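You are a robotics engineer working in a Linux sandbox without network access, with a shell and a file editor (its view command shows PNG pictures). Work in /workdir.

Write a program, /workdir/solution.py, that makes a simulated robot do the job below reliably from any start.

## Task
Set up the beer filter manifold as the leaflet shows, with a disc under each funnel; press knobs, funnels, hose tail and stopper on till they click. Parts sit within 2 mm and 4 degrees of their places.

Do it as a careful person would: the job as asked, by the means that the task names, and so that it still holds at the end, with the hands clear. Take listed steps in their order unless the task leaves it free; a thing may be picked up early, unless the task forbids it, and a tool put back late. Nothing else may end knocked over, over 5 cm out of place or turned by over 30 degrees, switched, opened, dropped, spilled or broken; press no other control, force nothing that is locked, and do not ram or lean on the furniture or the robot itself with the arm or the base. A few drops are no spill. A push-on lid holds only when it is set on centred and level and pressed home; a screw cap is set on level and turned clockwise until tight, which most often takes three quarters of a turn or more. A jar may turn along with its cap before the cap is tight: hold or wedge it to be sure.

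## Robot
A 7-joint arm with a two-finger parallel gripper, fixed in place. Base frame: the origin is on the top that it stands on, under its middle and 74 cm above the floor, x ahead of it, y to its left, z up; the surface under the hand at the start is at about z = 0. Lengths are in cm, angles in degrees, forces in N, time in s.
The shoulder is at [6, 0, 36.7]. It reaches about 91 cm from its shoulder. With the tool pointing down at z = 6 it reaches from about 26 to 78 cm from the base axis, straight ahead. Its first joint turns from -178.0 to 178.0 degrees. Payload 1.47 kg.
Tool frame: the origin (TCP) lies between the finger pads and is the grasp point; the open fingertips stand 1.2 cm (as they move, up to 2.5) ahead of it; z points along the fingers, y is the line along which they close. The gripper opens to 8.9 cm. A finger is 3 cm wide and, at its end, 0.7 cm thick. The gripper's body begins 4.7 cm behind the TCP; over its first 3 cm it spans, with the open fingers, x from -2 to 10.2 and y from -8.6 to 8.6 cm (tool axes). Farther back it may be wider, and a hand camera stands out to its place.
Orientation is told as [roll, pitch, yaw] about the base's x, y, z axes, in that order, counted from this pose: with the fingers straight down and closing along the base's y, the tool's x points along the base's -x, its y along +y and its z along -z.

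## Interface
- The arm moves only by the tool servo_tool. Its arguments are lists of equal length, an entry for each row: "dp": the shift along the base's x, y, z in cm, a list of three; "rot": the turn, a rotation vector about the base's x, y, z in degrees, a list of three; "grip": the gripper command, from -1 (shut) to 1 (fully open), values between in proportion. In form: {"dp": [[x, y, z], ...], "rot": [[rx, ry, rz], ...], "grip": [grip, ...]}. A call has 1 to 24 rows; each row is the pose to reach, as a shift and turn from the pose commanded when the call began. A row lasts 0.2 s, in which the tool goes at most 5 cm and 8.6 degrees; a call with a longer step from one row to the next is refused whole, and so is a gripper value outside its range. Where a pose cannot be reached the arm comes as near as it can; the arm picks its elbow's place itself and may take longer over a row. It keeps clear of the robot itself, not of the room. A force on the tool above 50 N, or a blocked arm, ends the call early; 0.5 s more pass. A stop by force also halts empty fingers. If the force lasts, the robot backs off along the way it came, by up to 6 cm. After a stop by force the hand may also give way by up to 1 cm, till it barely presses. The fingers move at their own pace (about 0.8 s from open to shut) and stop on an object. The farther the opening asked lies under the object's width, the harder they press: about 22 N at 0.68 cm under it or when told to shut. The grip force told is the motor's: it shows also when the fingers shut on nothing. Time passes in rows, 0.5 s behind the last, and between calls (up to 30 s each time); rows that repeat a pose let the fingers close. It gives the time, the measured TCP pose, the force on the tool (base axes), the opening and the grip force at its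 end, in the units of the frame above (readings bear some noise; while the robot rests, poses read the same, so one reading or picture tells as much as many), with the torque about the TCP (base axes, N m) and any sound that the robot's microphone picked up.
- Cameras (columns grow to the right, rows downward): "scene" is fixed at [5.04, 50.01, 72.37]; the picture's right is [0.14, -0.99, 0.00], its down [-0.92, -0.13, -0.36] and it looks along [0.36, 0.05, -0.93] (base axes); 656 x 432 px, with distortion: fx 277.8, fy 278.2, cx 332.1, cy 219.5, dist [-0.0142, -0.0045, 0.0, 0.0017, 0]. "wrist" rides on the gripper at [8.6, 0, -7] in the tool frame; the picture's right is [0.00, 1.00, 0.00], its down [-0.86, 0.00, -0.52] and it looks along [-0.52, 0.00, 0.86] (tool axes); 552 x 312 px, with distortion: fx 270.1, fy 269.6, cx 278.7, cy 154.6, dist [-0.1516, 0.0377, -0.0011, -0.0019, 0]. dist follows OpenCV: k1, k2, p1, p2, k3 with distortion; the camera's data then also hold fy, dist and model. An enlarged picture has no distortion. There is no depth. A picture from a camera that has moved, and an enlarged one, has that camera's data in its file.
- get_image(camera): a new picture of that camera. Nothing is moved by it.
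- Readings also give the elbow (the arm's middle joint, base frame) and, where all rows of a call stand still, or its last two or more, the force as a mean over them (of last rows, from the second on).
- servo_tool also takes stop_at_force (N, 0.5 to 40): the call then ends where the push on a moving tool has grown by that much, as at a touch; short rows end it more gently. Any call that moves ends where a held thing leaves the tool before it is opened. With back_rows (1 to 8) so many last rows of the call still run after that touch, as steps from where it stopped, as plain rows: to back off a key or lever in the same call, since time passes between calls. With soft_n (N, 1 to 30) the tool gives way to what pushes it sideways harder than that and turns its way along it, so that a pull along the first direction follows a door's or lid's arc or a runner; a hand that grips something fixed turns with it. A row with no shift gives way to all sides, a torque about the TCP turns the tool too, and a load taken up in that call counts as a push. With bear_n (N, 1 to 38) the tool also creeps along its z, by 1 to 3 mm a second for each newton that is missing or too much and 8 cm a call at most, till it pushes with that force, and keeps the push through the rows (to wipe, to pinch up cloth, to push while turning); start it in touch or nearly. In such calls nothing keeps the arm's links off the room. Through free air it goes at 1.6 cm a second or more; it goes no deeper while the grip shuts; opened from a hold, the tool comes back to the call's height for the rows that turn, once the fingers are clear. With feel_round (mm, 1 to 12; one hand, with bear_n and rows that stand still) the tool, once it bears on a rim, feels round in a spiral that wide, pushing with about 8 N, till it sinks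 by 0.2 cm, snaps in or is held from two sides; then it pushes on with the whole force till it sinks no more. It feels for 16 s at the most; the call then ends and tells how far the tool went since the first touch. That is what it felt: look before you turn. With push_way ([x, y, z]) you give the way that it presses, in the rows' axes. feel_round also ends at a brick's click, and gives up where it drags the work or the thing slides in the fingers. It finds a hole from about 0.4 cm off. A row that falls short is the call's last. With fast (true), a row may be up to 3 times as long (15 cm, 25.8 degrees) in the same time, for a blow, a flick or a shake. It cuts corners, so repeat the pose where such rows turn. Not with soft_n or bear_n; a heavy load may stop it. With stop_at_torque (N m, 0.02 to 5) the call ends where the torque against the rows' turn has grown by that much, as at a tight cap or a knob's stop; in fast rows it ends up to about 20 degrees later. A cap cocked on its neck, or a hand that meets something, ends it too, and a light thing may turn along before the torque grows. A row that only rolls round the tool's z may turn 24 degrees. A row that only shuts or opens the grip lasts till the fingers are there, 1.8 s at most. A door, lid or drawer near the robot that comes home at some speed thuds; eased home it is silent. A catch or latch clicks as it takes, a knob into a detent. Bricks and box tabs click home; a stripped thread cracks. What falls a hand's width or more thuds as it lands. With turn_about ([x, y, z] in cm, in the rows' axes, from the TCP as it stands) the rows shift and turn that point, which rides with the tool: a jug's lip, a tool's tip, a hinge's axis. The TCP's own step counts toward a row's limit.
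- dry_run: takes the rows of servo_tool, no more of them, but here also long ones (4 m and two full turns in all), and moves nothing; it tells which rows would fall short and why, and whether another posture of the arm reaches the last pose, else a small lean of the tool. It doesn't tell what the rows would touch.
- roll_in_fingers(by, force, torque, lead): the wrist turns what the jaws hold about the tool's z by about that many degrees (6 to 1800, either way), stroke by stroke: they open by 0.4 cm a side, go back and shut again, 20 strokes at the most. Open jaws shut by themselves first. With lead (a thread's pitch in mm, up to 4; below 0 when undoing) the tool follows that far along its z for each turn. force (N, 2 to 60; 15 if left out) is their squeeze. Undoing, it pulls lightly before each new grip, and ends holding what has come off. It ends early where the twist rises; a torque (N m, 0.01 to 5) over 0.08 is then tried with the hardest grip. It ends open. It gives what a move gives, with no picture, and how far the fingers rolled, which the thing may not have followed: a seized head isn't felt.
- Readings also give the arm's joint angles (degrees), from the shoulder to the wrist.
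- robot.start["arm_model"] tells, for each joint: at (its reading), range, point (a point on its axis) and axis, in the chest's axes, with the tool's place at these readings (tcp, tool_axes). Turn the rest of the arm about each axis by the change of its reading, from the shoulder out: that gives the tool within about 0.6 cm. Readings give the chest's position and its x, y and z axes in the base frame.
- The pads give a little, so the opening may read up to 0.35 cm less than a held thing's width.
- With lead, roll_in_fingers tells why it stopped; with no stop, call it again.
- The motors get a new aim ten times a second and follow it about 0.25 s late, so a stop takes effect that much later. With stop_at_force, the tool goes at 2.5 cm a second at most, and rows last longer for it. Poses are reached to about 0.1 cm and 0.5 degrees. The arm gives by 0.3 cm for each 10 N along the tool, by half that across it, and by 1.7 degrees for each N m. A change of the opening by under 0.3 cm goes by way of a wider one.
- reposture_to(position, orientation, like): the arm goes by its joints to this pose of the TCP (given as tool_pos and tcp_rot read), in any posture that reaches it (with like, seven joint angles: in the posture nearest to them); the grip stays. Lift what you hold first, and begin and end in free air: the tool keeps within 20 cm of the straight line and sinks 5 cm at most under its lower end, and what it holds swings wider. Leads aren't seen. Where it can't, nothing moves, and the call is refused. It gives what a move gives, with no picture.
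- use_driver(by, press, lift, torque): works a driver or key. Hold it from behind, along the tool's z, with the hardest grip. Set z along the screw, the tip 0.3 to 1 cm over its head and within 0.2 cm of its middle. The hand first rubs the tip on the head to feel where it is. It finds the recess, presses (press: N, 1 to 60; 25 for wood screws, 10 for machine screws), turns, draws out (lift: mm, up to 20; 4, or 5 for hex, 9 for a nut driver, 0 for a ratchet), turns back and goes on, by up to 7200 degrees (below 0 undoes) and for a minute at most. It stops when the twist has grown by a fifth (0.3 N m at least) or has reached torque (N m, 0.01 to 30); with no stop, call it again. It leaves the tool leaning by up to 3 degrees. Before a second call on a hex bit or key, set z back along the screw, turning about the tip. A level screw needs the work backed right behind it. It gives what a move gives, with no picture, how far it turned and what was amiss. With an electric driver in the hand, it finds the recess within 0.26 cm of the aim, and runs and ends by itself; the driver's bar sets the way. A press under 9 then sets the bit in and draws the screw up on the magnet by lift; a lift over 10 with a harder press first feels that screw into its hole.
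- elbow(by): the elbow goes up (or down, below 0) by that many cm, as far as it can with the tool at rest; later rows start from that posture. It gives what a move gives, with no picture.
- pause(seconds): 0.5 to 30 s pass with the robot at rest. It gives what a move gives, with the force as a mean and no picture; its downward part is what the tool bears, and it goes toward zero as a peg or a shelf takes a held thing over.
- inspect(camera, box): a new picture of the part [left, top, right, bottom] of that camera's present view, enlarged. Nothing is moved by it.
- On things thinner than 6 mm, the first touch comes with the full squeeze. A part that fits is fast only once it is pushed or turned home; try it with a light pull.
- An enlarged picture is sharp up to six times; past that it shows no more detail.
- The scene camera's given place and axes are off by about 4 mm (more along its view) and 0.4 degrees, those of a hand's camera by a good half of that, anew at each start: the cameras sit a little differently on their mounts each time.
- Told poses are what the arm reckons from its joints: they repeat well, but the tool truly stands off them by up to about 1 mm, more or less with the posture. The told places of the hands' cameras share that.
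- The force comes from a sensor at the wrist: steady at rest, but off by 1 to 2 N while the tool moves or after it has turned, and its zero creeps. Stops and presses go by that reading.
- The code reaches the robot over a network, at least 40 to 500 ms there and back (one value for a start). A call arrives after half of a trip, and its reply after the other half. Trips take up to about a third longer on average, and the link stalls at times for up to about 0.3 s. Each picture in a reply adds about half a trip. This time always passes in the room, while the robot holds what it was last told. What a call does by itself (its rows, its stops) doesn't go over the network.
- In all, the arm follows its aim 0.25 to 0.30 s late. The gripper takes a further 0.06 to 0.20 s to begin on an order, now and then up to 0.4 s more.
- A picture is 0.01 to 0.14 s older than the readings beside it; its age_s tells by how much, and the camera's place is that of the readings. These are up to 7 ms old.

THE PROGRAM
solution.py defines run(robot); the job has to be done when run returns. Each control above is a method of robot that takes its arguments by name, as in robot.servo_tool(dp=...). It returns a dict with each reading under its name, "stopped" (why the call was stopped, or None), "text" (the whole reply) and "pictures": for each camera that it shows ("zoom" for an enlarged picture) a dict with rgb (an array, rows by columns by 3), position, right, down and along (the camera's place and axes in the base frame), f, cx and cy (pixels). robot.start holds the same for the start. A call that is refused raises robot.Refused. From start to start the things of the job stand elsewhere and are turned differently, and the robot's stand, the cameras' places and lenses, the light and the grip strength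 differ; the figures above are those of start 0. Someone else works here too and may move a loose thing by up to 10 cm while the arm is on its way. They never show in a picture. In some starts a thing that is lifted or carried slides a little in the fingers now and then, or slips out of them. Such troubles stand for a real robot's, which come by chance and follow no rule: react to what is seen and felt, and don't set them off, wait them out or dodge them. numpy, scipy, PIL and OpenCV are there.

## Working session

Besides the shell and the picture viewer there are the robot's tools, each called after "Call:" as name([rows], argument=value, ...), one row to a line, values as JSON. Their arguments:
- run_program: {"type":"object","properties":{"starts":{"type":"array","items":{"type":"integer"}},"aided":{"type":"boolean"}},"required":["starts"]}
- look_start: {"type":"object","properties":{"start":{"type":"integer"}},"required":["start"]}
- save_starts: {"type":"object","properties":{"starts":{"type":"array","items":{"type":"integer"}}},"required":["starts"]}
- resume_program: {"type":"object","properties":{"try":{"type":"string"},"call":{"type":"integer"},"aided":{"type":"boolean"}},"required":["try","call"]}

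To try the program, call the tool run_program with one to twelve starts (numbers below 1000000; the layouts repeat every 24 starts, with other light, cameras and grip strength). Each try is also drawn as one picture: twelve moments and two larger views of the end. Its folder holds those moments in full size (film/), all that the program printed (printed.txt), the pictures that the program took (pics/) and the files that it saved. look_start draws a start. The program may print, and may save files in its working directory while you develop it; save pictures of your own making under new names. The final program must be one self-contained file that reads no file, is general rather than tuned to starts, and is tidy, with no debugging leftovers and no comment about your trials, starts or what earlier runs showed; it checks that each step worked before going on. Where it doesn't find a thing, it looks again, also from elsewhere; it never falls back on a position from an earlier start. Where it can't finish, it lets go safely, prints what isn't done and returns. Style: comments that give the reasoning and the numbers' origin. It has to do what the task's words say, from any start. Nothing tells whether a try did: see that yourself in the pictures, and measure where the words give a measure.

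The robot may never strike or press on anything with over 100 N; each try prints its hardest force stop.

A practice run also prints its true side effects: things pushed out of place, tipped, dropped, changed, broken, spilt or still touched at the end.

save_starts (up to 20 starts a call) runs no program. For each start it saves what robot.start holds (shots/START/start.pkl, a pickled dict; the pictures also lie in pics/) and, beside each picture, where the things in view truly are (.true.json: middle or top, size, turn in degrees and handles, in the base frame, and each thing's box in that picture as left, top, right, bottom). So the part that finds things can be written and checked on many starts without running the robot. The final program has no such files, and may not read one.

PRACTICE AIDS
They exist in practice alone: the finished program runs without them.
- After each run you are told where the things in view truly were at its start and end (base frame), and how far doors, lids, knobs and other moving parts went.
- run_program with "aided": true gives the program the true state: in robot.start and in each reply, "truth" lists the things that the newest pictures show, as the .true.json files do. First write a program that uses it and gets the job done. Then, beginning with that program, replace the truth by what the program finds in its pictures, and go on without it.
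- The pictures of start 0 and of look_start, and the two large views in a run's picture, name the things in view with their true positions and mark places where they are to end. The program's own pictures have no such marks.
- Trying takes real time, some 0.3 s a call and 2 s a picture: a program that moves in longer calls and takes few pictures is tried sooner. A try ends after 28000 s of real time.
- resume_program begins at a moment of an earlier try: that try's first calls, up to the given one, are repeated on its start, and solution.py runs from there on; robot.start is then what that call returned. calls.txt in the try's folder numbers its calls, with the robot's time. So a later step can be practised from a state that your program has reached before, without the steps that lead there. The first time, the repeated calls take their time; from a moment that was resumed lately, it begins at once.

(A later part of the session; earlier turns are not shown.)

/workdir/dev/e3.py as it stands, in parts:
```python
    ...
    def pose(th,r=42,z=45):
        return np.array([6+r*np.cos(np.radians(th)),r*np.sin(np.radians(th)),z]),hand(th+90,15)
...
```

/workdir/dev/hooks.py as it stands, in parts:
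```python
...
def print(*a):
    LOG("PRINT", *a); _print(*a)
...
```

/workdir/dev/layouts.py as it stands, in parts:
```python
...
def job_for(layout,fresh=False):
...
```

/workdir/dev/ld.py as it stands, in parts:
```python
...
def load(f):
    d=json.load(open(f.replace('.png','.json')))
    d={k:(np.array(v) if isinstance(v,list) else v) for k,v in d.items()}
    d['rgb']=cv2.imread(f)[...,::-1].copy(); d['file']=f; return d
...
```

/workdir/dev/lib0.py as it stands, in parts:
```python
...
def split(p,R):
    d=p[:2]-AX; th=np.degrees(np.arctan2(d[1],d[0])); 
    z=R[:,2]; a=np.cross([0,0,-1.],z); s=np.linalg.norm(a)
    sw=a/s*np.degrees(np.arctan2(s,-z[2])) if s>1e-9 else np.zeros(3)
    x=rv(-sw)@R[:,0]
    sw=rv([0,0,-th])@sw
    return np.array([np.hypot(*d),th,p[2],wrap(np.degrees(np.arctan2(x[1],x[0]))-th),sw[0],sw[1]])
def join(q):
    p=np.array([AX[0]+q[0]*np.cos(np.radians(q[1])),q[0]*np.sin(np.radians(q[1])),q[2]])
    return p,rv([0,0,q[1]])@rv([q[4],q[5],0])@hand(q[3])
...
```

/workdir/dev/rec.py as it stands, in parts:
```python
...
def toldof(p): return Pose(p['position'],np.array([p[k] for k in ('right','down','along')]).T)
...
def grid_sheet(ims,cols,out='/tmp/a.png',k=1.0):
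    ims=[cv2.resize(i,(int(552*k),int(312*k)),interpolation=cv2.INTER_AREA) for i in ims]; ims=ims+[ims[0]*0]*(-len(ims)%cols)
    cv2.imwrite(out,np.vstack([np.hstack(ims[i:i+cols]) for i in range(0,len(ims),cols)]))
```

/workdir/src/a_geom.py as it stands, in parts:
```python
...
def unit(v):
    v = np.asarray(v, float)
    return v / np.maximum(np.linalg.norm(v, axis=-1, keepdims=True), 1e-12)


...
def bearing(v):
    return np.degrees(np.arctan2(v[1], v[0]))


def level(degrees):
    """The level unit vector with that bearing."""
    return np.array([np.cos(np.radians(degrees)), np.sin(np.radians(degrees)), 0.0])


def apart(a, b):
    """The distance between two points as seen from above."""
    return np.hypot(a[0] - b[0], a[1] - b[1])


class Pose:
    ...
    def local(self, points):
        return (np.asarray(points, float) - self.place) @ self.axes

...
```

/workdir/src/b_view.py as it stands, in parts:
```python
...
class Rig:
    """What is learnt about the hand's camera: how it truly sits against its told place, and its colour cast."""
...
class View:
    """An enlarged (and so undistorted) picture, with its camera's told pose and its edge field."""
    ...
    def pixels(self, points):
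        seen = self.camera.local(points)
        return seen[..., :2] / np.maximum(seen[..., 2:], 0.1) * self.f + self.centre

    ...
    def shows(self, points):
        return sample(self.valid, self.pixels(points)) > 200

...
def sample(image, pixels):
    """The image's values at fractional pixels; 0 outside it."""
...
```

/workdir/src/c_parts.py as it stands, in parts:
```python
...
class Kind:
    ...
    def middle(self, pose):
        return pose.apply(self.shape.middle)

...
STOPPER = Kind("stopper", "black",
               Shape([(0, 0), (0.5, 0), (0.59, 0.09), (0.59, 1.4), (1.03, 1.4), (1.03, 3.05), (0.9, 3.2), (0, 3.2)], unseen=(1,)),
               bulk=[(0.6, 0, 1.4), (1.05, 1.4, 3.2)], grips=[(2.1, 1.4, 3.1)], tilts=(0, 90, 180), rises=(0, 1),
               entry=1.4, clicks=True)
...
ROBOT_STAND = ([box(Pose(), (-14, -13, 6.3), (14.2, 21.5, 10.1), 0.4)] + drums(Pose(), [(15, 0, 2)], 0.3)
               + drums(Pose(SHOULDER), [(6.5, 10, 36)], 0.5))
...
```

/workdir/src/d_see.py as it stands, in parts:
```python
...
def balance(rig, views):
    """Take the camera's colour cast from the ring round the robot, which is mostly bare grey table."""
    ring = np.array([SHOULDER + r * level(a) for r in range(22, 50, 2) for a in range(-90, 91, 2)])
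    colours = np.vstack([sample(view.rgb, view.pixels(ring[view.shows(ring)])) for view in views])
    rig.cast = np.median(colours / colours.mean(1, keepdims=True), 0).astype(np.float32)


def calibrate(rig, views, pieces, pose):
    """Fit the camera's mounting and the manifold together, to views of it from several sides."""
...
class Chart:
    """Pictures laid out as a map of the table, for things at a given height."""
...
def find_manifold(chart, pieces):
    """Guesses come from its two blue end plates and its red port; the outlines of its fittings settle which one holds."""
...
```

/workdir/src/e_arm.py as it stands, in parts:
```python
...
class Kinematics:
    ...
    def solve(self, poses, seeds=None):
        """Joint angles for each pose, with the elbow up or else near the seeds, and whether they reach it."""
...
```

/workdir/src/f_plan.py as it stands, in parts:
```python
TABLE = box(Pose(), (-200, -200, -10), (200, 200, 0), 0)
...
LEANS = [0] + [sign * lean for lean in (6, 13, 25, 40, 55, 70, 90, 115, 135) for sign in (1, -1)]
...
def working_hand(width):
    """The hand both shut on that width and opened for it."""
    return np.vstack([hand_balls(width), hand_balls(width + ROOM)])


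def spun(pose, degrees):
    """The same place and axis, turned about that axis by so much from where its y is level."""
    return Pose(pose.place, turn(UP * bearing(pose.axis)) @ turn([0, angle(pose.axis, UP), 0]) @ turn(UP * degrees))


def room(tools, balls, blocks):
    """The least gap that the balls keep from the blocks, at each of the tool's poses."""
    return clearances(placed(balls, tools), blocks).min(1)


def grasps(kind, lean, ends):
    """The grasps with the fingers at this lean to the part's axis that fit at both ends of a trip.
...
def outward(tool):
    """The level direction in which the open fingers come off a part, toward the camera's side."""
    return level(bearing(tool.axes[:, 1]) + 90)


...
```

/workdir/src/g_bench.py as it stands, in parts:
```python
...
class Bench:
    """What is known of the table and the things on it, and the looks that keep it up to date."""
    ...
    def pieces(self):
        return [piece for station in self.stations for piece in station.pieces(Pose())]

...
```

```bash
cd /workdir && cat dev/layouts.py dev/t60.py dev/t56.py dev/t58.py dev/t59.py dev/t57.py dev/build.sh dev/sweeps.py dev/rec.py; ls runs | tail -50; ls shots | head -50
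```

```text
"""offline Job for each layout, from a recorded sweep (cached)"""
exec(open('/workdir/dev/sweeps.py').read())
import time,warnings; warnings.simplefilter('ignore')
RUN={int(r.split('start')[1])%24:r for r in sorted(glob.glob('/workdir/runs/03[678]_start*'))}
class FakeRobot:
    start=pickle.load(open('/workdir/shots/0/start.pkl','rb'))
def job_for(layout,fresh=False):
    job=Job(FakeRobot()); b=job.bench; f='/workdir/dev/cache/L%d.pkl'%layout; os.makedirs('/workdir/dev/cache',exist_ok=True)
    if fresh or not os.path.exists(f):
        rig,V=sweep_views(RUN[layout]); job.arm.rig=rig; b.sweep=lambda:V; b.views_of=lambda *a,**k:[]; b.survey(); del b.sweep,b.views_of
        blk=lambda x:(x.pose.place,x.pose.axes,x.half,x.margin,x.is_round)
        pickle.dump(((b.manifold.place,b.manifold.axes),blk(b.table),[blk(x) for x in b.fixtures],[(KINDS.index(t.kind),t.pose.place,t.pose.axes,t.score) for t in b.loose]),open(f,'wb'))
    m,t,fx,ls=pickle.load(open(f,'rb')); mk=lambda x:Block(Pose(x[0],x[1]),*x[2:])
    b.manifold,b.table,b.fixtures=Pose(*m),mk(t),[mk(x) for x in fx]; b.loose=[Thing(KINDS[k],Pose(p,a),s) for k,p,a,s in ls]; job.lost=False; b.is_calibrated=True; b.home=b.manifold
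    return job
def lean_of(g): return round(angle(g.tool.axis,-UP)*np.sign(g.tool.axis[0]))
exec(open('/workdir/dev/layouts.py').read())
job=job_for(18); b=job.bench; P=job.planner
t=[t for t in b.loose if t.kind is STOPPER][0]; print(t.pose.place.round(2))
def options(blocks,slides=(0,3.5,-3.5)):
    out=[]
    for lean in LEANS[:15]:
        for g in grasps(STOPPER,lean,[(t.pose,[TABLE],0.2)]):
            s=next(filter(None,(P.stance(t.pose,g,blocks,True,sl) for sl in slides)),None)
            if s: out.append('a%d h%d g%.1f s%.0f j%s'%(lean,bearing(outward(s.tool)),s.gap,np.linalg.norm(s.slide),s.joints.round().astype(int).tolist())); break
    return out
m0=b.manifold
t0=time.time(); print('bare',options(b.blocks(t)),time.time()-t0)
b.manifold=None; print('no manifold',options(b.blocks(t)))
b.manifold=m0
for s in b.stations[:4]: s.filled=1
b.loose=[x for x in b.loose if x.kind not in (KNOB,TAIL)]
for sh,a in (((4.3,0),0),((4.3,0),13.5),((3,3),13.5),((0,4.3),0),((0,-4.3),0),((3,-3),13.5),((4.3,0),25)):
    b.manifold=m0.turned(UP*a,m0.place).shifted([*sh,0]); print(sh,a,options(b.blocks(t,*[x for x in b.loose if x.kind is HEAD])),flush=True)
import resource,time
exec(open('/workdir/dev/sweeps.py').read())
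class FakeArm: pass
def mem(): return resource.getrusage(resource.RUSAGE_SELF).ru_maxrss//1024
print('import',mem())
rig,V=sweep_views(sys.argv[1]); print('views',mem()); arm=FakeArm(); arm.rig=rig; b=Bench(arm,None); b.sweep=lambda:V; b.views_of=lambda *a,**k:[]
t0=time.time(); b.survey(); print('survey',mem(),'%.0fs'%(time.time()-t0),len(b.loose))
for t in b.loose:
    if t.kind in (TAIL,STOPPER) or t.tilt>4 or t.score<0.6: print('  ',t.kind.name,t.middle.round(1),round(t.tilt),round(t.score,2))
exec(open('/workdir/dev/layouts.py').read())
for L in eval(sys.argv[1]):
    job=job_for(L); b=job.bench; out=[]; t0=time.time()
    while job.next_kind():
        kind=job.next_kind(); t=job.find(kind); note=''
        for hop in range(3):
            try: trip=job.plan(t)
            except Setback: note+=' NO-GRASP'; trip=None; job.stale=[]; break
            b.loose.remove(t)
            if trip.station: break
            note+=' hop'; t=Thing(kind,trip.goal,1.0); b.loose.append(t)
        else: note+=' NO-SEAT'; b.loose.remove(t); trip=None
        st=trip.station if trip else next(s for s in b.stations if s.wants() is kind); st.filled+=1
        if note or abs(lean_of(trip.grasp))>13 or min(trip.pick.gap,trip.place.gap)<0.2: out.append('%s>%s%s %s'%(kind.name[-4:],st.name[:3],note,'a%d %.1f/%.1f'%(lean_of(trip.grasp),trip.pick.gap,trip.place.gap) if trip else ''))
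    print(L,b.manifold.place[:2].round(1),round(bearing(b.manifold.axes[:,0])),'%.0fs'%(time.time()-t0),'; '.join(out),flush=True)
exec(open('/workdir/dev/layouts.py').read())
def draw(job,title='',extra=()):
    b=job.bench; ch=Chart([]); im=np.full((*ch.GRID.shape[:2],3),255,np.uint8)
    for z,c in ((0.3,200),(2,160),(4.5,120),(7,70)): im[ch.covered(b.blocks(),z)]=c
    col={KNOB:(0,160,0),TAIL:(0,0,255),STOPPER:(255,0,255),HEAD:(160,120,0),DISC:(0,220,220),FUNNEL:(0,120,255),LID:(255,0,0)}
    for t in b.loose: im[ch.covered(t.blocks(0),t.middle[2])]=col[t.kind]
    im[ch.covered(drums(b.manifold@Pose((15.5,0,0)),[(1,0,2)],0),1)]=(0,0,160)
    im=cv2.resize(im[::-1,::-1][55:250,40:370],None,fx=2.4,fy=2.4,interpolation=cv2.INTER_NEAREST); cv2.putText(im,title,(5,25),0,0.9,(0,0,255),2); return im
if __name__=='__main__':
    ims=[]
    for L in (14,19,18,22):
        job=job_for(L); ims.append(draw(job,str(L)))
        print(L,[(t.kind.name[-4:],t.middle.round(1).tolist()) for t in job.bench.loose if t.kind is DISC])
    cv2.imwrite('/tmp/a.png',np.vstack([np.hstack(ims[:2]),np.hstack(ims[2:])]))
exec(open('/workdir/dev/rec.py').read())
def crops(run,target,span,n,first=0,last=9999):
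    target=np.array(target,float)
    calls=[int(l.split()[0]) for l in open(run+'/calls.txt') if l.strip().endswith('inspect')]
    files=sorted(glob.glob(run+'/pics/*_zoom.png'),key=lambda f:int(os.path.basename(f).split('_')[0])); out=[]
    for c,f in zip(calls,files):
        if not first<=c<=last: continue
        p=load(f); t=toldof(p); s=t.local(target); px=s[:2]/s[2]*p['f']+[p['cx'],p['cy']]; k=p['f']/s[2]
        if s[2]>0 and abs(px[0]-276)<240 and abs(px[1]-156)<130:
            z=276/(span*k); M=np.array([[z,0,276-z*px[0]],[0,z,156-z*px[1]]])
            im=cv2.warpAffine(np.clip(p['rgb'][...,::-1]*1.7,0,255).astype(np.uint8),M,(552,312),flags=cv2.INTER_CUBIC); cv2.putText(im,'%d %s'%(c,t.place.round().astype(int).tolist()),(4,300),0,0.7,(0,0,255),2); cv2.circle(im,(276,156),3,(0,255,0),-1); out.append(im)
    return [out[i] for i in np.unique(np.linspace(0,len(out)-1,n).astype(int))]
if __name__=='__main__':
    grid_sheet(crops('runs/038_start18',[15.5,-2.5,1.6],16,6,0,400)+crops('runs/038_start22',[15.2,13.2,5],16,6,0,200),3)
#!/bin/bash
# usage: build.sh [final]
cd /workdir; python - "$@" <<'PY'
import glob,sys
parts=[open(f).read().strip('\n') for f in sorted(glob.glob('src/*.py'))]
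s='\n\n\n'.join(parts)+'\n'
if 'final' not in sys.argv: s+=open('dev/hooks.py').read()
for extra in sys.argv[1:]:
    if extra.endswith('.py'): s+=open(extra).read()
open('solution.py','w').write(s); compile(s,'solution.py','exec'); print(len(s.splitlines()),'lines')
PY
exec(open('/workdir/dev/rec.py').read())
def sweep_runs():
    out=[]
    for d in sorted(glob.glob('/workdir/runs/0*')):
        if int(d.split('/')[-1][:3])<16 or not os.path.exists(d+'/calls.txt'): continue
        n=sum(l.strip().endswith('inspect') for l in open(d+'/calls.txt'))
        if n>=19 and n==len(glob.glob(d+'/pics/*_zoom.png')): out.append(d)
    return sorted(glob.glob('/workdir/runs/011_*'))+out
def sweep_views(run):
    rig=Rig(); files=sorted(glob.glob(run+'/pics/*_zoom.png'),key=lambda f:int(os.path.basename(f).split('_')[0]))[:20]
    views=[View(p,toldof(p),rig) for p in map(load,files)]
    balance(rig,views); return rig,views
"""recorded views of a run, by call number, with the Job state of that step"""
import sys,glob,re,pickle,os
sys.path.insert(0,'/workdir/dev'); from ld import load
for _f in sorted(glob.glob('/workdir/src/[a-h]*.py')): exec(compile(open(_f).read(),_f,'exec'))
def toldof(p): return Pose(p['position'],np.array([p[k] for k in ('right','down','along')]).T)
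def picture(run,call):
    calls=[int(l.split()[0]) for l in open(run+'/calls.txt') if l.strip().endswith('inspect')]
    files=sorted(glob.glob(run+'/pics/*_zoom.png'),key=lambda f:int(os.path.basename(f).split('_')[0]))
    return load(files[calls.index(call)-len(calls)])
def state(run,call):
    f=max((f for f in glob.glob(run+'/state*.pkl') if int(re.findall(r'\d+',f)[-1])<call),key=lambda f:int(re.findall(r'\d+',f)[-1]))
    g=globals(); c={n:v for n,v in g.items() if isinstance(v,(Kind,Shape,Block)) or isinstance(v,type)}
    c.update({"shape"+k.name:k.shape for k in KINDS}); c.update({"stand%d"%i:b for i,b in enumerate(ROBOT_STAND)}); c['robot']=None
    class U(pickle.Unpickler):
        def persistent_load(self,n): return c[n]
    return U(open(f,'rb')).load()
def view_at(run,call,gap):
    job=state(run,call); p=picture(run,call); told=toldof(p); tool=told@job.arm.mount.inverse()
    job.arm.tool,job.arm.gap=tool,gap
    return job,View(p,told,job.arm.rig,finger_screens(tool,gap))
def lines(run,pat):
    return [(int(re.search(r'#(\d+)',l).group(1)),l.strip()) for l in open(run+'/log.txt') if re.search(pat,l)]
def marked(view,pieces,screens=(),text=''):
    im=np.ascontiguousarray(np.clip(view.picture["rgb"][...,::-1]*1.15,0,255).astype(np.uint8))
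    for p in Outline(view,pieces,screens).pixels: cv2.circle(im,tuple((p*16).astype(int).tolist()),14,(0,255,0),-1,cv2.LINE_AA,4)
    cv2.putText(im,text,(4,300),0,0.55,(0,0,255),2); return im
def grid_sheet(ims,cols,out='/tmp/a.png',k=1.0):
    ims=[cv2.resize(i,(int(552*k),int(312*k)),interpolation=cv2.INTER_AREA) for i in ims]; ims=ims+[ims[0]*0]*(-len(ims)%cols)
    cv2.imwrite(out,np.vstack([np.hstack(ims[i:i+cols]) for i in range(0,len(ims),cols)]))
023_start29
023_start9
024_start10
025_start10
026_start10
027_start10
028_start10
029_start10
030_start10
031_start10
032_start24
032_start25
032_start26
032_start27
033_start30
033_start31
033_start32
033_start33
034_start30
035_start33
036_start34
036_start35
036_start48
036_start49
036_start50
036_start51
036_start52
036_start54
037_start53
037_start54
037_start55
037_start56
037_start57
037_start58
037_start59
037_start72
037_start73
037_start74
038_start12
038_start13
038_start14
038_start15
038_start16
038_start17
038_start18
038_start19
038_start20
038_start21
038_start22
038_start23
0
1
10
11
2
3
4
5
6
7
8
9
```

```bash
cd /workdir && cat dev/hooks.py dev/x10.py dev/brief.py; ls start0 start0/pics; cat start0/pics/000_scene.true.json 2>/dev/null | head -c 2500
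```

```text
# ---------------------------------------------------------------- development hooks (not part of the final file)
import time as _time, traceback as _tb, pickle as _pk, os as _os
_log = open("log.txt", "w"); _T0 = _time.time(); _S = {"t": 0, "n": 0}; _print = print
def LOG(*a):
    _log.write("[%4.0f %4.0fs #%d] " % (_time.time() - _T0, _S["t"], _S["n"]) + " ".join(str(np.round(x, 2).tolist()) if isinstance(x, (np.ndarray, float, np.floating)) else str(x) for x in a) + "\n"); _log.flush()
def print(*a):
    LOG("PRINT", *a); _print(*a)
def _wrap(cls, name):
    def deco(f):
        old = getattr(cls, name)
        setattr(cls, name, lambda self, *a, **k: f(old, self, *a, **k))
    return deco
_VIEWS = []
def _mark(view, pieces, name, screens=()):
    im = np.ascontiguousarray(np.clip(view.picture["rgb"][..., ::-1] * 1.3, 0, 255).astype(np.uint8))
    for p in Outline(view, pieces, screens).pixels: cv2.circle(im, tuple((p * 16).astype(int).tolist()), 14, (0, 255, 0), -1, cv2.LINE_AA, 4)
    cv2.imwrite("m%03d_%s.jpg" % (_S["n"], name.replace(" ", "")), im)
@_wrap(Arm, "note")
def _(old, self, r):
    _S["t"] = r.get("t", _S["t"]); _S["n"] += _S.get("on", 0); _S["on"] = 1
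    heard = re.findall(r"heard:.*", r["text"])
    if heard and heard != ["heard: snap"]: LOG("   ", heard)
    if r.get("stopped") and "as much as was asked" not in r["stopped"]: LOG("    STOPPED", r["stopped"], r.get("tool_pos"), r.get("contact_force"), r.get("finger_gap"))
    if "would fall short" in r["text"]: LOG("    DRY", r["text"][:400])
    _S["truth"] = r.get("truth") or _S.get("truth")
    return old(self, r)
@_wrap(Arm, "enlarged")
def _(old, self, c):
    v = old(self, c); _VIEWS[:] = [v]; return v
@_wrap(Bench, "survey")
def _(old, self):
    LOG("survey"); old(self)
    LOG("  manifold", self.manifold.place, bearing(self.manifold.axes[:, 0]), "rig", self.arm.rig.error.place, turn_vector(self.arm.rig.error.axes), "racks", len(self.fixtures))
    LOG("  found", " ".join("%s%s:%.2f%s" % (t.kind.name[-4:], t.pose.place.round(1).tolist(), t.score, "t%d" % t.tilt if t.tilt > 3 else "") for t in self.loose))
@_wrap(Bench, "look_round")
def _(old, self, p):
    before = list(self.loose); old(self, p)
    LOG("look_round", p, "gone", [(t.kind.name, t.middle.round(1).tolist()) for t in before if t not in self.loose], "new", [(t.kind.name, t.middle.round(1).tolist(), round(t.tilt), round(t.score, 2)) for t in self.loose if t not in before])
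@_wrap(Bench, "close_look")
def _(old, self, t):
    r = old(self, t)
    LOG("  look", *(["none"] if r is None else [r.score, "d", r.middle - t.middle, "tilt", r.tilt, "low", r.kind.lowest(r.pose), "along%", _S["along"]]))
    _mark(_VIEWS[0], [(t.kind.shape, (r or t).pose)], "look" + t.kind.name[-4:]); return r
@_wrap(Bench, "locate")
def _(old, self, st, v):
    a = self.manifold; r = old(self, st, v); held = [(self.arm.load.kind.shape, self.arm.held())] if self.arm.load else []
    LOG("  seat", r, match([v], st.pieces(self.manifold), held), "d", (self.manifold.place - a.place)[:2]); _mark(v, st.pieces(self.manifold), "seat", held); return r
@_wrap(Job, "plan")
def _(old, self, t):
    r = old(self, t); g = r.grasp; tip = g.tool.apply([0, 0, fingertip(g.width)])
    LOG("PLAN", t.kind.name, t.pose.place, "t%d" % t.tilt, "->", r.station.name if r.station else r.goal.place, "a%.0f w%.1f" % (angle(g.tool.axis, -UP) * np.sign(g.tool.axis[0]), g.width), "tip", tip[[0, 2]], "gaps", r.pick.gap, r.place.gap); return r
@_wrap(Job, "take")
def _(old, self, trip):
    e = self.arm.tool.place - trip.pick.tool.place; old(self, trip); LOG("  took err", e, "gap", self.arm.gap, "F", self.arm.force)
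@_wrap(Job, "measure_load")
def _(old, self):
    k, a = self.arm.load.kind, self.arm.held(); old(self); b = self.arm.held(); ax = self.arm.tool.axes
    LOG("  load", match([_VIEWS[0].reduced(a.place, 40)], [(k.shape, b)]), "d", (k.middle(b) - k.middle(a)) @ ax, "turn", swing(a.axis, b.axis) @ ax); _mark(_VIEWS[0], [(k.shape, b)], "load" + k.name[-4:])
@_wrap(Job, "insert")
def _(old, self, seat, *a, **k):
    r = old(self, seat, *a, **k); LOG("  insert", r, (self.arm.held().place - seat.place) @ self.arm.tool.axes, "F", self.arm.force @ self.arm.tool.axes, self.arm.sounds); return r
@_wrap(Job, "press")
def _(old, self, *a):
    r = old(self, *a); LOG("  PRESSED", self.arm.sounds); return r
@_wrap(Bench, "on_station")
def _(old, self, st, layer, views):
    t, ok = old(self, st, layer, views); kind, mid, v = t.kind, t.kind.middle(st.seat(self.manifold, layer)), views[0]
    what = "check" if _tb.extract_stack()[-3].name != "is_ready" else "free" if layer == st.filled else "below"
    LOG("  " + what, kind.name, ok, t.score, "dz", t.middle[2] - mid[2], "off", apart(v.at_height(v.pixels(t.middle), mid[2]), mid), "tilt", t.tilt, "views", len(views))
    if what != "free": _mark(v, [(kind.shape, t.pose)], what + kind.name[-4:], st.pieces(self.manifold)[:layer + 1])
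    return t, ok
@_wrap(Job, "square_up")
def _(old, self, *a):
    r = old(self, *a); LOG("  SQUARED"); return r
@_wrap(Arm, "feel_round")
def _(old, self, f):
    a = self.held().place; old(self, f); LOG("  FEEL", (self.held().place - a) @ self.tool.axes)
@_wrap(Arm, "run")
def _(old, self, control, *a, **k):
    t = self.tool; r = old(self, control, *a, **k)
    if control == "pause" and np.linalg.norm(t.place - self.tool.place) > 0.3: LOG("    settled", self.tool.place - t.place)
    return r
@_wrap(Bench, "is_unmoved")
def _(old, self, st):
    r = old(self, st); pieces = [p for o in self.stations if apart(o.spot, st.spot) < 12 for p in o.pieces(self.manifold)]; held = self.arm.load_pieces()
    off = [match(_VIEWS, [(s, p.shifted(d * level(a))) for s, p in pieces], held) for d in (0.3, 1, 3) for a in (0, 90, 180, 270)]
    LOG("  unmoved", r, match(_VIEWS, pieces, held), "if moved", np.array(off).reshape(3, 4).max(1)); return r
@_wrap(Bench, "realign")
def _(old, self, st):
    a = self.manifold; old(self, st); b = self.manifold
    if a is not b: LOG("  realigned", match(_VIEWS, [(s, b @ p) for s, p in self.pieces()], self.arm.load_pieces()), "d", (b.apply(st.spot) - a.apply(st.spot))[:2], wrap(bearing(b.axes[:, 0]) - bearing(a.axes[:, 0])))
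@_wrap(Planner, "carry")
def _(old, self, lane, goal, joints, blocks):
    t, n = _S["t"], _S["n"]; r = old(self, lane, goal, joints, blocks)
    LOG("  carry", r, "len", np.linalg.norm(np.diff(lane, axis=0), axis=1).sum(), "of", apart(lane[0], lane[-1]), "s", _S["t"] - t, "calls", _S["n"] - n, "dj", np.abs(self.arm.joints - joints).max()); return r
_grounded = grounded
def grounded(thing, eye, within):
    r = _grounded(thing, eye, within); ray = thing.middle - eye; _S["along"] = 100 * ((thing.middle - r.middle) @ ray) / (ray @ ray); return r
def _consts():
    g = globals(); c = {n: v for n, v in g.items() if isinstance(v, (Kind, Shape, Block)) or (isinstance(v, type) and v.__module__ == __name__)}
    c.update({"shape" + k.name: k.shape for k in KINDS}); c.update({"stand%d" % i: b for i, b in enumerate(ROBOT_STAND)}); return c
def _dump(job):
    ids = {id(v): n for n, v in _consts().items()}; ids[id(job.arm.robot)] = "robot"
    class P(_pk.Pickler):
        def persistent_id(self, o): return ids.get(id(o))
        def reducer_override(self, o): return (object.__new__, (type(o),), o.__dict__) if type(o).__module__ == __name__ and not isinstance(o, type) else NotImplemented
    with open("state%03d.pkl" % _S["n"], "wb") as f: P(f).dump(job)
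def _restore(robot, path):
    c = _consts(); c["robot"] = robot
    class U(_pk.Unpickler):
        def persistent_load(self, n): return c[n]
    job = U(open(path, "rb")).load(); _S["n"], _S["on"] = int(path[-7:-4]), 0; job.arm.note(robot.start); return job
@_wrap(Job, "step")
def _(old, self, *a):
    _dump(self); return old(self, *a)
_run = run
def run(robot):
    if "wrist" not in robot.start["pictures"]: robot.start["pictures"]["wrist"] = robot.get_image(camera="wrist")["pictures"]["wrist"]
    try: globals().get("experiment", _run)(robot)
    except Exception: LOG(_tb.format_exc()); raise
    LOG("END")
def TRUTH(arm, near):
    arm.note(arm.robot.get_image(camera="scene")); t = min(_S["truth"], key=lambda t: apart(t["centre"], near)); return t["name"], t["centre"], t.get("tilt")
def experiment(robot):
    job = _restore(robot, "/workdir/runs/033_start33/state074.pkl"); arm, bench = job.arm, job.bench
    gap = 6.5
    def drag(thing, r, force, out=True):
        way = level(bearing(bench.clear_ground(thing.middle, thing) - thing.middle))
        top = placed(thing.kind.balls(), [spun(thing.pose, 0)])[0][:, 2].max() + 0.3
        point = np.array([*thing.middle[:2], top]) + r * way
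        tools = [touching(point, 0, gap).turned(UP * (bearing(way) + s), point) for s in (90, -90)]
        tools = [t.shifted(-way * (gap / 2 + 0.35)) for t in tools]
        st = job.planner.best([[t, t.shifted(4 * UP)] for t in tools], hand_balls(gap), bench.blocks(thing), 0.0)
        if st is None: LOG("no stance"); return
        arm.open_to(gap); bench.go(st.arrival, st.joints); a = TRUTH(arm, thing.middle)
        ok = arm.line(st.tool.shifted(-0.5 * UP), 0.3, stop_at_force=3); z = arm.tool.place[2] - st.tool.place[2]; f = arm.force
        arm.shift(4 * way, 0.3, bear_n=force); f2 = arm.force; dz = arm.tool.place[2] - st.tool.place[2]
        arm.shift(5 * UP, 1.0); b = TRUTH(arm, thing.middle + 2 * way)
        LOG("DRAG", thing.kind.name, r, force, ok, z, f, f2, dz, "moved", (np.array(b[1]) - a[1]) @ way, (np.array(b[1]) - a[1]) @ np.cross(UP, way), b[0], b[2])
        bench.loose.remove(thing); bench.loose.append(Thing(thing.kind, thing.pose.shifted((np.array(b[1]) - a[1]) * [1, 1, 0]), 1))
    def of(kind): return [t for t in bench.loose if t.kind is kind]
    for t, r, f in zip(of(KNOB), (0, 0.9, 0.9), (3, 3, 6)): drag(t, r, f)
    drag(of(LID)[0], 0, 3)
    d = of(DISC)[0]; spot = bench.clear_ground(d.middle, d); trip = job.planner.trip(d, DISC.resting(spot, 0), [], bench.blocks(d))
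    job.approach(trip); job.take(trip); job.set_down(trip.goal); drag(bench.loose[-1], 1.6, 3)
"""Show only the lines of a log that are out of the ordinary, with the PLAN line they belong to."""
import sys,re,ast
def nums(s): return [float(x) for x in re.findall(r'-?\d+\.?\d*',s)]
for d in sys.argv[1:]:
    print('=====',d); plan=None; shown=True
    for l in open(f'{d}/log.txt'):
        l=l.rstrip(); m=re.match(r'\[\s*(\d+)\s+(\d+)s #(\d+)\] (.*)',l)
        if not m: print(l[:200]); continue
        n,b=m.group(3),m.group(4).strip(); odd=True
        if b.startswith('PLAN'):
            plan=f'#{n} {b}'; shown=False; v=nums(b.split('gaps')[1])
            odd=not re.search(r' t0 -> .*(valve|port|socket) a-?(0|6|13) ',b) or min(v)<0.15
            if odd: print(plan[:200]); shown=True
            continue
        if b.startswith('look ') and 'none' not in b: v=nums(b); odd=v[0]<0.55 or max(map(abs,v[1:4]))>0.3 or (abs(v[5])>0.01 and abs(v[5]-1.8)>0.01 and abs(v[5]-1)>.01)
        elif b.startswith('took'): v=nums(b); odd=max(map(abs,v[:3]))>0.15
        elif b.startswith('seat'): v=nums(b); odd='False' in b or v[0]<0.48 or max(map(abs,v[1:3]))>0.2
        elif b.startswith('load'): v=nums(b); odd=v[0]<0.55 or max(map(abs,v[1:4]))>0.3 or max(map(abs,v[4:7]))>3
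        elif b.startswith('insert'): v=nums(b); odd='False' in b or abs(v[2]+1.25*('disc' in plan))>0.22
        elif b.startswith(('check','below')): v=nums(b); odd='False' in b or v[0]<0.55 or v[2]>0.22 or v[3]>1.6 or abs(v[1])>(0.08 if 'disc' in b else 0.25)
        elif b.startswith('unmoved'): v=nums(b); odd=v[0]<0.4
        elif b.startswith('realigned'): v=nums(b); odd=max(map(abs,v[1:3]))>0.25 or abs(v[3])>0.7
        elif b.startswith('carry'): v=nums(b); odd='False' in b or v[-1]>70
        elif b.startswith('free'): v=nums(b); odd=v[0]>0.35
        elif b.startswith(('survey','manifold','settled')) or 'it sank and bears' in b: odd=False
        elif b.startswith('found'): odd=True; b=' '.join(x for x in re.findall(r'\w+\[[^]]*\]:\S+',b) if float(x.split(':')[1][:4])<0.62 or 't' in x.split(':')[1]); b='found %d; weak: '%len(re.findall(r'\]:',l))+b
        if 'Not done' in b or 'SQUARED' in b: odd=False
        if odd:
            if not shown and plan: print(plan[:200]); shown=True
            print(f'   #{n}',b[:230], f'({m.group(1)}s)' if b=='END' else '')
start0:
pics

start0/pics:
000_scene.json
000_scene.png
000_wrist.json
000_wrist.png
```

```bash
cd /workdir && cat > dev/t61.py <<'E'
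exec(open('/workdir/dev/layouts.py').read())
job=job_for(18); b=job.bench; P=job.planner
t=[t for t in b.loose if t.kind is STOPPER][0]; print(t.pose.place.round(2))
print('things near',[(x.kind.name,x.middle.round(1).tolist()) for x in b.loose if apart(x.middle,t.middle)<25])
def options(blocks,slides=(0,3.5,-3.5),ik=True):
    out=[]
    for lean in LEANS[:15]:
        for g in grasps(STOPPER,lean,[(t.pose,[TABLE],0.2)]):
            tools=[spun(t.pose,a)@g.tool for a in range(0,360,10)]
            gaps=room(tools,working_hand(g.width),blocks+[TABLE])
            ok=[i for i in range(36) if gaps[i]>0]
            if ok:
                j,r=P.kinematics.solve([tools[i] for i in ok])
                out.append('a%d free:%s reach:%s'%(lean,[int(bearing(outward(tools[i]))) for i in ok],r.astype(int).tolist())); break
    return out
for name,bl in (('plate only',ROBOT_STAND[:1]),('stand',ROBOT_STAND),('stand no foot',ROBOT_STAND[:1]+ROBOT_STAND[2:])):
    print(name); print('\n'.join(options(bl)))
E
OMP_NUM_THREADS=1 python dev/t61.py
```

```text
[15.52 -2.52  0.  ]
things near [('disc', [26.5, -23.7, 2.1]), ('disc', [27.3, -15.7, 2.1]), ('filter head', [36.4, -6.8, 2.6]), ('stopper', [15.5, -2.5, 1.6])]
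plate only
a-6 free:[0, 10, -10] reach:[0, 0, 0]
a13 free:[180] reach:[0]
a-13 free:[0] reach:[0]
a25 free:[170, 180, -170] reach:[1, 1, 1]
a-25 free:[0, 10, -10] reach:[1, 1, 1]
a40 free:[160, 170, 180, -170, -160] reach:[0, 0, 0, 0, 0]
a-40 free:[0, 10, 20, -19, -10] reach:[1, 1, 1, 1, 1]
a55 free:[150, 160, 170, 180, -170, -160, -149] reach:[0, 0, 0, 0, 0, 0, 0]
a70 free:[140, 150, 160, 170, 180, -170, -160, -149, -140] reach:[1, 1, 1, 1, 1, 1, 1, 1, 1]
stand

stand no foot
a-13 free:[10] reach:[1]
a-25 free:[0, 10, -10] reach:[1, 1, 1]
a40 free:[150, 160, 170, 180, -170, -160, -149] reach:[0, 0, 0, 0, 0, 0, 0]
a-40 free:[0, 10, 20, -19, -10] reach:[1, 1, 1, 1, 1]
a55 free:[150, 160, 170, 180, -170, -160, -149] reach:[0, 0, 0, 0, 0, 0, 0]
a70 free:[140, 150, 160, 170, 180, -170, -160, -149, -140] reach:[1, 1, 1, 1, 1, 1, 1, 1, 1]
```

Call:
look_start(start=18)

```text
t: 0.0
tool_pos: [22.05, -33.31, 37.32]
tcp_rot: [0.0, 0.0, 0.0]
contact_force: [0.0, 0.0, 0.0]
torque: [0.0, 0.0, 0.0]
finger_gap: 8.87
grip_force: 0.1
joint angles: [-70.8, -20.9, 5.7, 130.0, 2.1, 70.8, 113.8]
elbow: [4.69, 5.4, 65.9]
chest position: [-0.01, -0.0, 36.71]
chest axes: [[1.0, 0.0, 0.0], [0.0, 1.0, 0.0], [0.0, 0.0, 1.0]]
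pictures: runs/039_start18/pics/000_scene.png, runs/039_start18/pics/000_wrist.png
```

View /workdir/runs/039_start18/pics/000_scene.png

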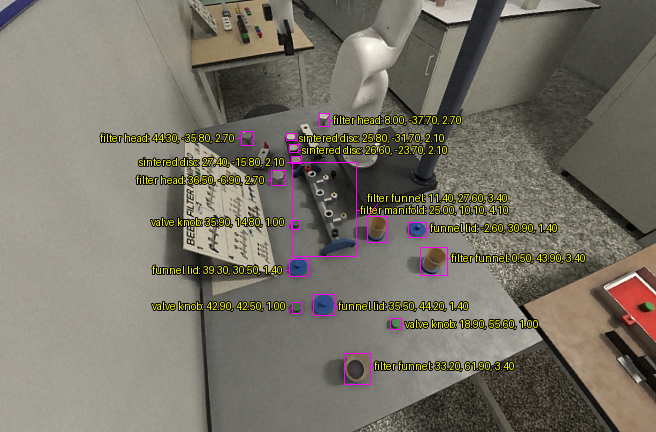

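```bash
cd /workdir && ls runs/039_start18/pics; cat runs/039_start18/pics/000_scene.json; ls shots/0 shots/0/pics; python - <<'E'
import json
d=json.load(open('/workdir/shots/0/pics/000_scene.true.json'))
print(json.dumps(d)[:3000])
E
```

```text
000_scene.json
000_scene.png
000_wrist.json
000_wrist.png
{"position": [39.98, 64.93, 72.34], "right": [-0.94, 0.3412, 0.0], "down": [0.2764, 0.7616, -0.5862], "along": [-0.2, -0.551, -0.8102], "f": 248.1, "cx": 332.1, "cy": 219.5, "fy": 248.5, "dist": [-0.0142, -0.0045, 0.0, 0.0017, 0], "model": "radial", "age_s": 0.037}shots/0:
pics
start.pkl

shots/0/pics:
000_scene.json
000_scene.png
000_scene.true.json
000_wrist.json
000_wrist.png
000_wrist.true.json
{"time_s": 0.0, "things": [{"name": "filter manifold", "centre": [28.4, 20.9, 4.1], "size": [38.8, 12.4, 8.2], "yaw": 90.0, "tilt": 0, "foot_top_z": [0.0, 8.2], "box": [378, 220, 538, 286]}, {"name": "filter head", "centre": [17.4, 17.7, 2.7], "size": [4.8, 4.8, 5.3], "yaw": 69.0, "tilt": 0, "foot_top_z": [0.0, 5.3], "box": [461, 283, 485, 305]}, {"name": "sintered disc", "centre": [26.0, -3.2, 2.1], "size": [4.0, 4.0, 0.6], "yaw": -89.0, "tilt": 0, "foot_top_z": [1.8, 2.4], "box": [541, 264, 558, 280]}, {"name": "funnel lid", "centre": [43.5, 52.7, 1.4], "size": [5.8, 5.8, 2.8], "yaw": 167.0, "tilt": 0, "foot_top_z": [0.0, 2.8], "box": [331, 178, 351, 196]}, {"name": "filter head", "centre": [36.3, -22.3, 2.7], "size": [4.8, 4.8, 5.3], "yaw": 13.0, "tilt": 0, "foot_top_z": [0.0, 5.3], "box": [606, 231, 636, 250]}, {"name": "sintered disc", "centre": [26.1, -11.2, 2.1], "size": [4.0, 4.0, 0.6], "yaw": -89.0, "tilt": 0, "foot_top_z": [1.8, 2.4], "box": [573, 267, 590, 284]}, {"name": "funnel lid", "centre": [1.0, 69.1, 1.4], "size": [5.8, 5.8, 2.8], "yaw": 148.0, "tilt": 0, "foot_top_z":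 [0.0, 2.8], "box": [238, 322, 263, 348]}, {"name": "filter head", "centre": [49.6, -14.6, 2.7], "size": [4.8, 4.8, 5.3], "yaw": -108.0, "tilt": 0, "foot_top_z": [0.0, 5.3], "box": [570, 182, 596, 200]}, {"name": "sintered disc", "centre": [26.2, -19.2, 2.1], "size": [4.0, 4.0, 0.6], "yaw": -89.0, "tilt": 0, "foot_top_z": [1.8, 2.4], "box": [604, 271, 621, 287]}, {"name": "funnel lid", "centre": [18.9, 50.4, 1.4], "size": [5.8, 5.8, 2.8], "yaw": -82.0, "tilt": 0, "foot_top_z": [0.0, 2.8], "box": [327, 260, 349, 283]}, {"name": "filter funnel", "centre": [6.9, 45.0, 3.4], "size": [5.8, 5.8, 6.8], "yaw": -99.0, "tilt": 0, "foot_top_z": [0.0, 6.8], "box": [341, 310, 367, 337]}, {"name": "valve knob", "centre": [44.7, 62.9, 1.0], "size": [2.4, 2.4, 2.0], "yaw": 53.0, "tilt": 0, "foot_top_z": [0.0, 2.0], "box": [302, 174, 311, 183]}, {"name": "filter funnel", "centre": [10.0, 56.3, 3.4], "size": [5.8, 5.8, 6.8], "yaw": 95.0, "tilt": 0, "foot_top_z": [0.0, 6.8], "box": [295, 289, 322, 316]}, {"name": "valve knob", "centre": [29.8, 72.3, 1.0], "size": [2.4, 2.4, 2.0], "yaw": -39.0, "tilt": 0, "foot_top_z": [0.0, 2.0], "box": [259, 216, 269, 227]}, {"name": "filter funnel", "centre": [19.8, 65.2, 3.4], "size": [5.8, 5.8, 6.8], "yaw": 17.0, "tilt": 0, "foot_top_z": [0.0, 6.8], "box": [266, 243, 293, 271]}, {"name": "valve knob", "centre": [33.0, 65.1, 1.0], "size": [2.4, 2.4, 2.0], "yaw": 159.0, "tilt": 0, "foot_top_z": [0.0, 2.0], "box": [287, 209, 297, 220]}]}
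```

```bash
cd /workdir && cat > dev/t62.py <<'E'
exec(open('/workdir/dev/rec.py').read())
def overlay(run,target,span,n,first=0,last=9999,pick=None):
    target=np.array(target,float)
    calls=[int(l.split()[0]) for l in open(run+'/calls.txt') if l.strip().endswith('inspect')]
    files=sorted(glob.glob(run+'/pics/*_zoom.png'),key=lambda f:int(os.path.basename(f).split('_')[0])); out=[]
    for c,f in zip(calls,files):
        if not first<=c<=last: continue
        p=load(f); t=toldof(p); s=t.local(target); px=s[:2]/s[2]*p['f']+[p['cx'],p['cy']]; k=p['f']/s[2]
        if s[2]>0 and abs(px[0]-276)<200 and abs(px[1]-156)<120:
            z=276/(span*k); M=np.array([[z,0,276-z*px[0]],[0,z,156-z*px[1]]])
            im=cv2.warpAffine(np.clip(255*(p['rgb'][...,::-1]/255.)**0.55*1.2,0,255).astype(np.uint8),M,(552,312),flags=cv2.INTER_CUBIC)
            def dots(P,col):
                for q in P:
                    s=t.local(q); u=M@[*(s[:2]/s[2]*p['f']+[p['cx'],p['cy']]),1]
                    if s[2]>0 and abs(u).max()<2000: cv2.circle(im,tuple((u*16).astype(int).tolist()),20,col,-1,cv2.LINE_AA,4)
            dots([15*level(a) for a in range(0,360,6)],(0,0,255))
            dots([[14.2,y,10.1] for y in np.arange(-13,21.6,1.5)],(0,255,0))
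            dots([[14.2,y,6.3] for y in np.arange(-13,21.6,1.5)],(255,0,0))
            cv2.putText(im,'%d %s'%(c,t.place.round().astype(int).tolist()),(4,300),0,0.7,(0,0,255),2); out.append(im)
    print(len(out))
    return [out[i] for i in np.unique(np.linspace(0,len(out)-1,n).astype(int))]
if __name__=='__main__':
    grid_sheet(overlay('runs/038_start18',[13,0,3],16,9),3)
E
OMP_NUM_THREADS=1 python dev/t62.py
```

```text
30
```

View /tmp/a.png

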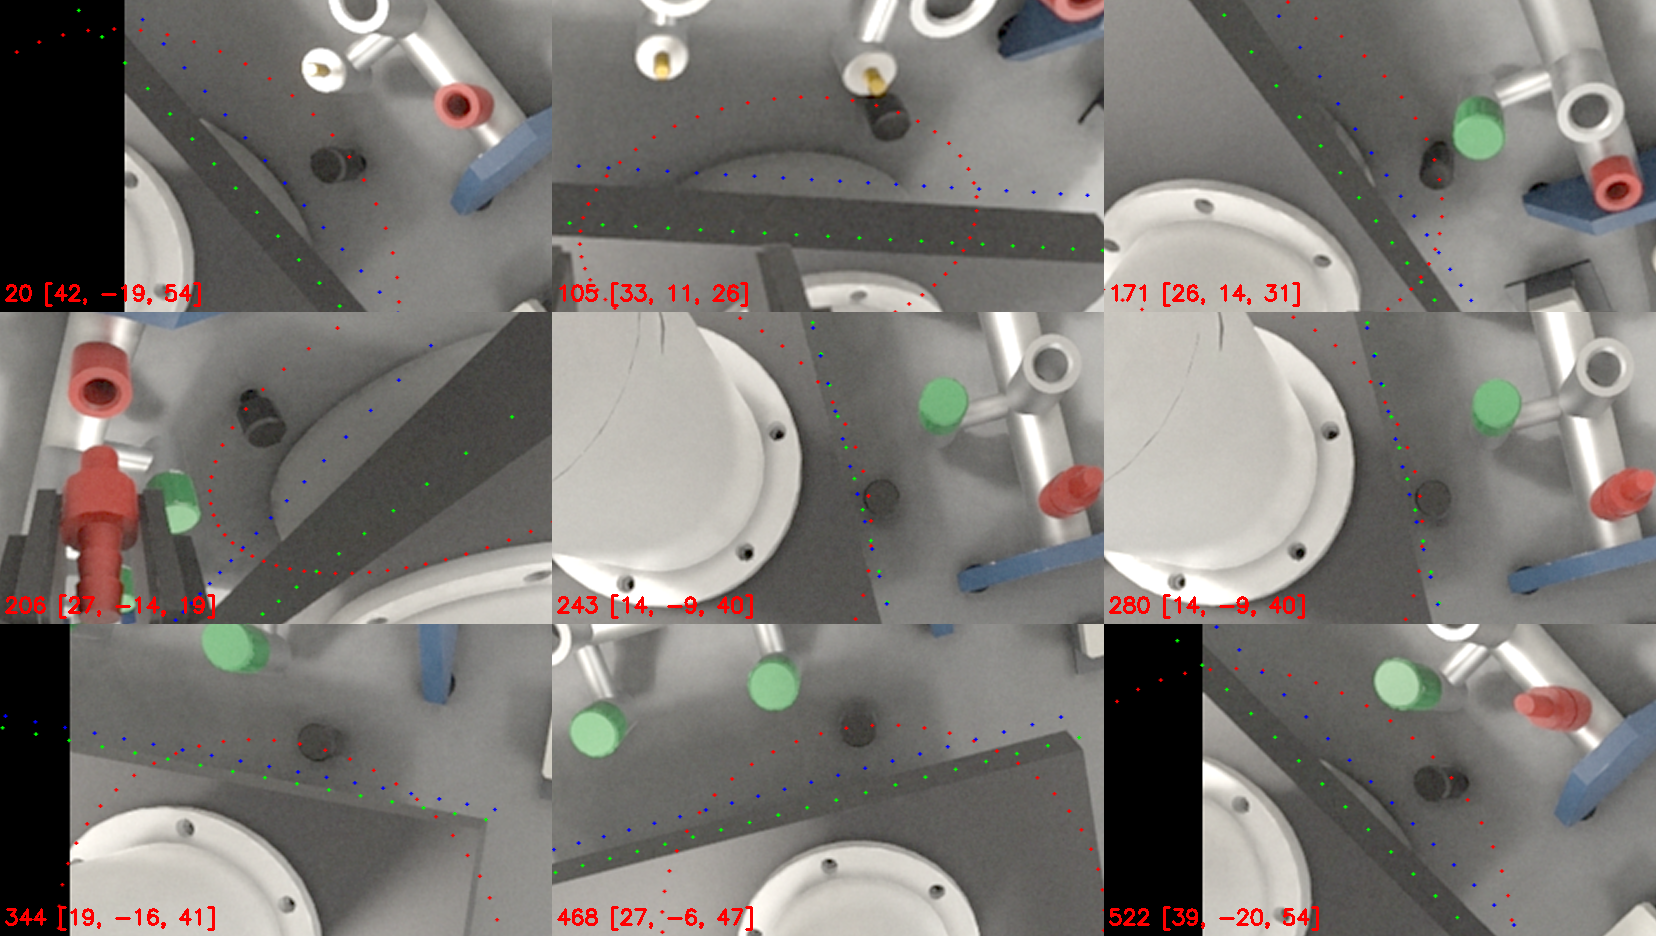

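```bash
cd /workdir && cat > dev/t63.py <<'E'
exec(open('/workdir/dev/rec.py').read())
import matplotlib; matplotlib.use('Agg'); import matplotlib.pyplot as plt
E
python -c "import matplotlib" 2>&1; cat > dev/t63.py <<'E'
exec(open('/workdir/dev/sweeps.py').read())
def views_of_run(run,target,maxn=60):
    rig=Rig(); files=sorted(glob.glob(run+'/pics/*_zoom.png'),key=lambda f:int(os.path.basename(f).split('_')[0])); out=[]
    V=[View(p,toldof(p),rig) for p in map(load,files[:26])]; balance(rig,V[:20])
    b=Bench(None,None); ch=Chart(V[:20]); m=find_manifold(ch,b.pieces()); m=calibrate(rig,V,b.pieces(),m)
    for f in files:
        p=load(f); t=toldof(p); s=t.local(target); px=s[:2]/s[2]*p['f']+[p['cx'],p['cy']]
        if s[2]>0 and abs(px[0]-276)<300 and abs(px[1]-156)<200: out.append(View(p,t,rig))
    return out[:maxn]
def support(V,P,T):
    tot=0;n=0
    for v in V:
        px=v.pixels(P); ok=v.shows(P)
        t=unit(v.pixels(P+0.01*T)-px); ax,ay=-t[:,1],t[:,0]; d=np.c_[ax**2-ay**2,2*ax*ay]
        tot+=((sample(v.field,px)*d).sum(1)*ok).sum(); n+=ok.sum()
    return tot/max(n,1)
def heat(f,xs,zs,title):
    A=np.array([[f(x,z) for x in xs] for z in zs]); pk=(A==cv2.dilate(A,np.ones((7,7))))
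    print(title,sorted([(round(A[i,j],2),round(xs[j],2),round(zs[i],2)) for i,j in zip(*np.nonzero(pk))],reverse=True)[:6])
    im=cv2.applyColorMap(np.clip(A/A.max()*255,0,255).astype(np.uint8)[::-1],cv2.COLORMAP_JET); return cv2.resize(im,(400,600),interpolation=cv2.INTER_NEAREST)
if __name__=='__main__':
    ims=[]
    for run in sys.argv[1:]:
        V=views_of_run(run,np.array([13,0,5.])); print(run,len(V))
        ys=np.linspace(-11,19,30)
        ims.append(heat(lambda x,z:support(V,np.c_[x+0*ys,ys,z+0*ys],np.tile([0,1.,0],(30,1))),np.arange(10,17,0.1),np.arange(4,13,0.1),'plate'))
        a=np.radians(np.linspace(-60,60,30))
        ims.append(heat(lambda r,z:support(V,np.c_[r*np.cos(a),r*np.sin(a),z+0*a],np.c_[-np.sin(a),np.cos(a),0*a]),np.arange(8,16,0.1),np.arange(-1,7,0.1),'foot'))
    cv2.imwrite('/tmp/a.png',np.hstack(ims))
E
OMP_NUM_THREADS=1 python dev/t63.py runs/038_start18 runs/038_start22
```

```text
Traceback (most recent call last):
  File "<string>", line 1, in <module>
    import matplotlib
ModuleNotFoundError: No module named 'matplotlib'
runs/038_start18 60
plate [(np.float64(0.78), np.float64(13.7), np.float64(10.2)), (np.float64(0.7), np.float64(13.7), np.float64(6.8)), (np.float64(0.24), np.float64(11.8), np.float64(5.2)), (np.float64(0.21), np.float64(15.7), np.float64(12.8)), (np.float64(0.19), np.float64(15.1), np.float64(11.2)), (np.float64(0.19), np.float64(12.9), np.float64(8.3))]
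foot [(np.float64(0.29), np.float64(10.8), np.float64(-0.0)), (np.float64(0.18), np.float64(8.4), np.float64(6.5)), (np.float64(0.16), np.float64(9.4), np.float64(6.4)), (np.float64(0.16), np.float64(8.2), np.float64(5.7)), (np.float64(0.15), np.float64(12.8), np.float64(2.1)), (np.float64(0.14), np.float64(9.4), np.float64(3.7))]
runs/038_start22 9
plate [(np.float64(0.86), np.float64(13.8), np.float64(10.2)), (np.float64(0.63), np.float64(13.8), np.float64(6.9)), (np.float64(0.47), np.float64(14.9), np.float64(11.8)), (np.float64(0.45), np.float64(12.6), np.float64(8.5)), (np.float64(0.4), np.float64(13.3), np.float64(6.0)), (np.float64(0.34), np.float64(14.5), np.float64(8.0))]
foot [(np.float64(0.19), np.float64(11.0), np.float64(0.2)), (np.float64(0.16), np.float64(13.8), np.float64(6.6)), (np.float64(0.15), np.float64(12.0), np.float64(1.0)), (np.float64(0.14), np.float64(12.9), np.float64(5.1)), (np.float64(0.14), np.float64(10.4), np.float64(-0.8)), (np.float64(0.14), np.float64(9.1), np.float64(6.8))]
```

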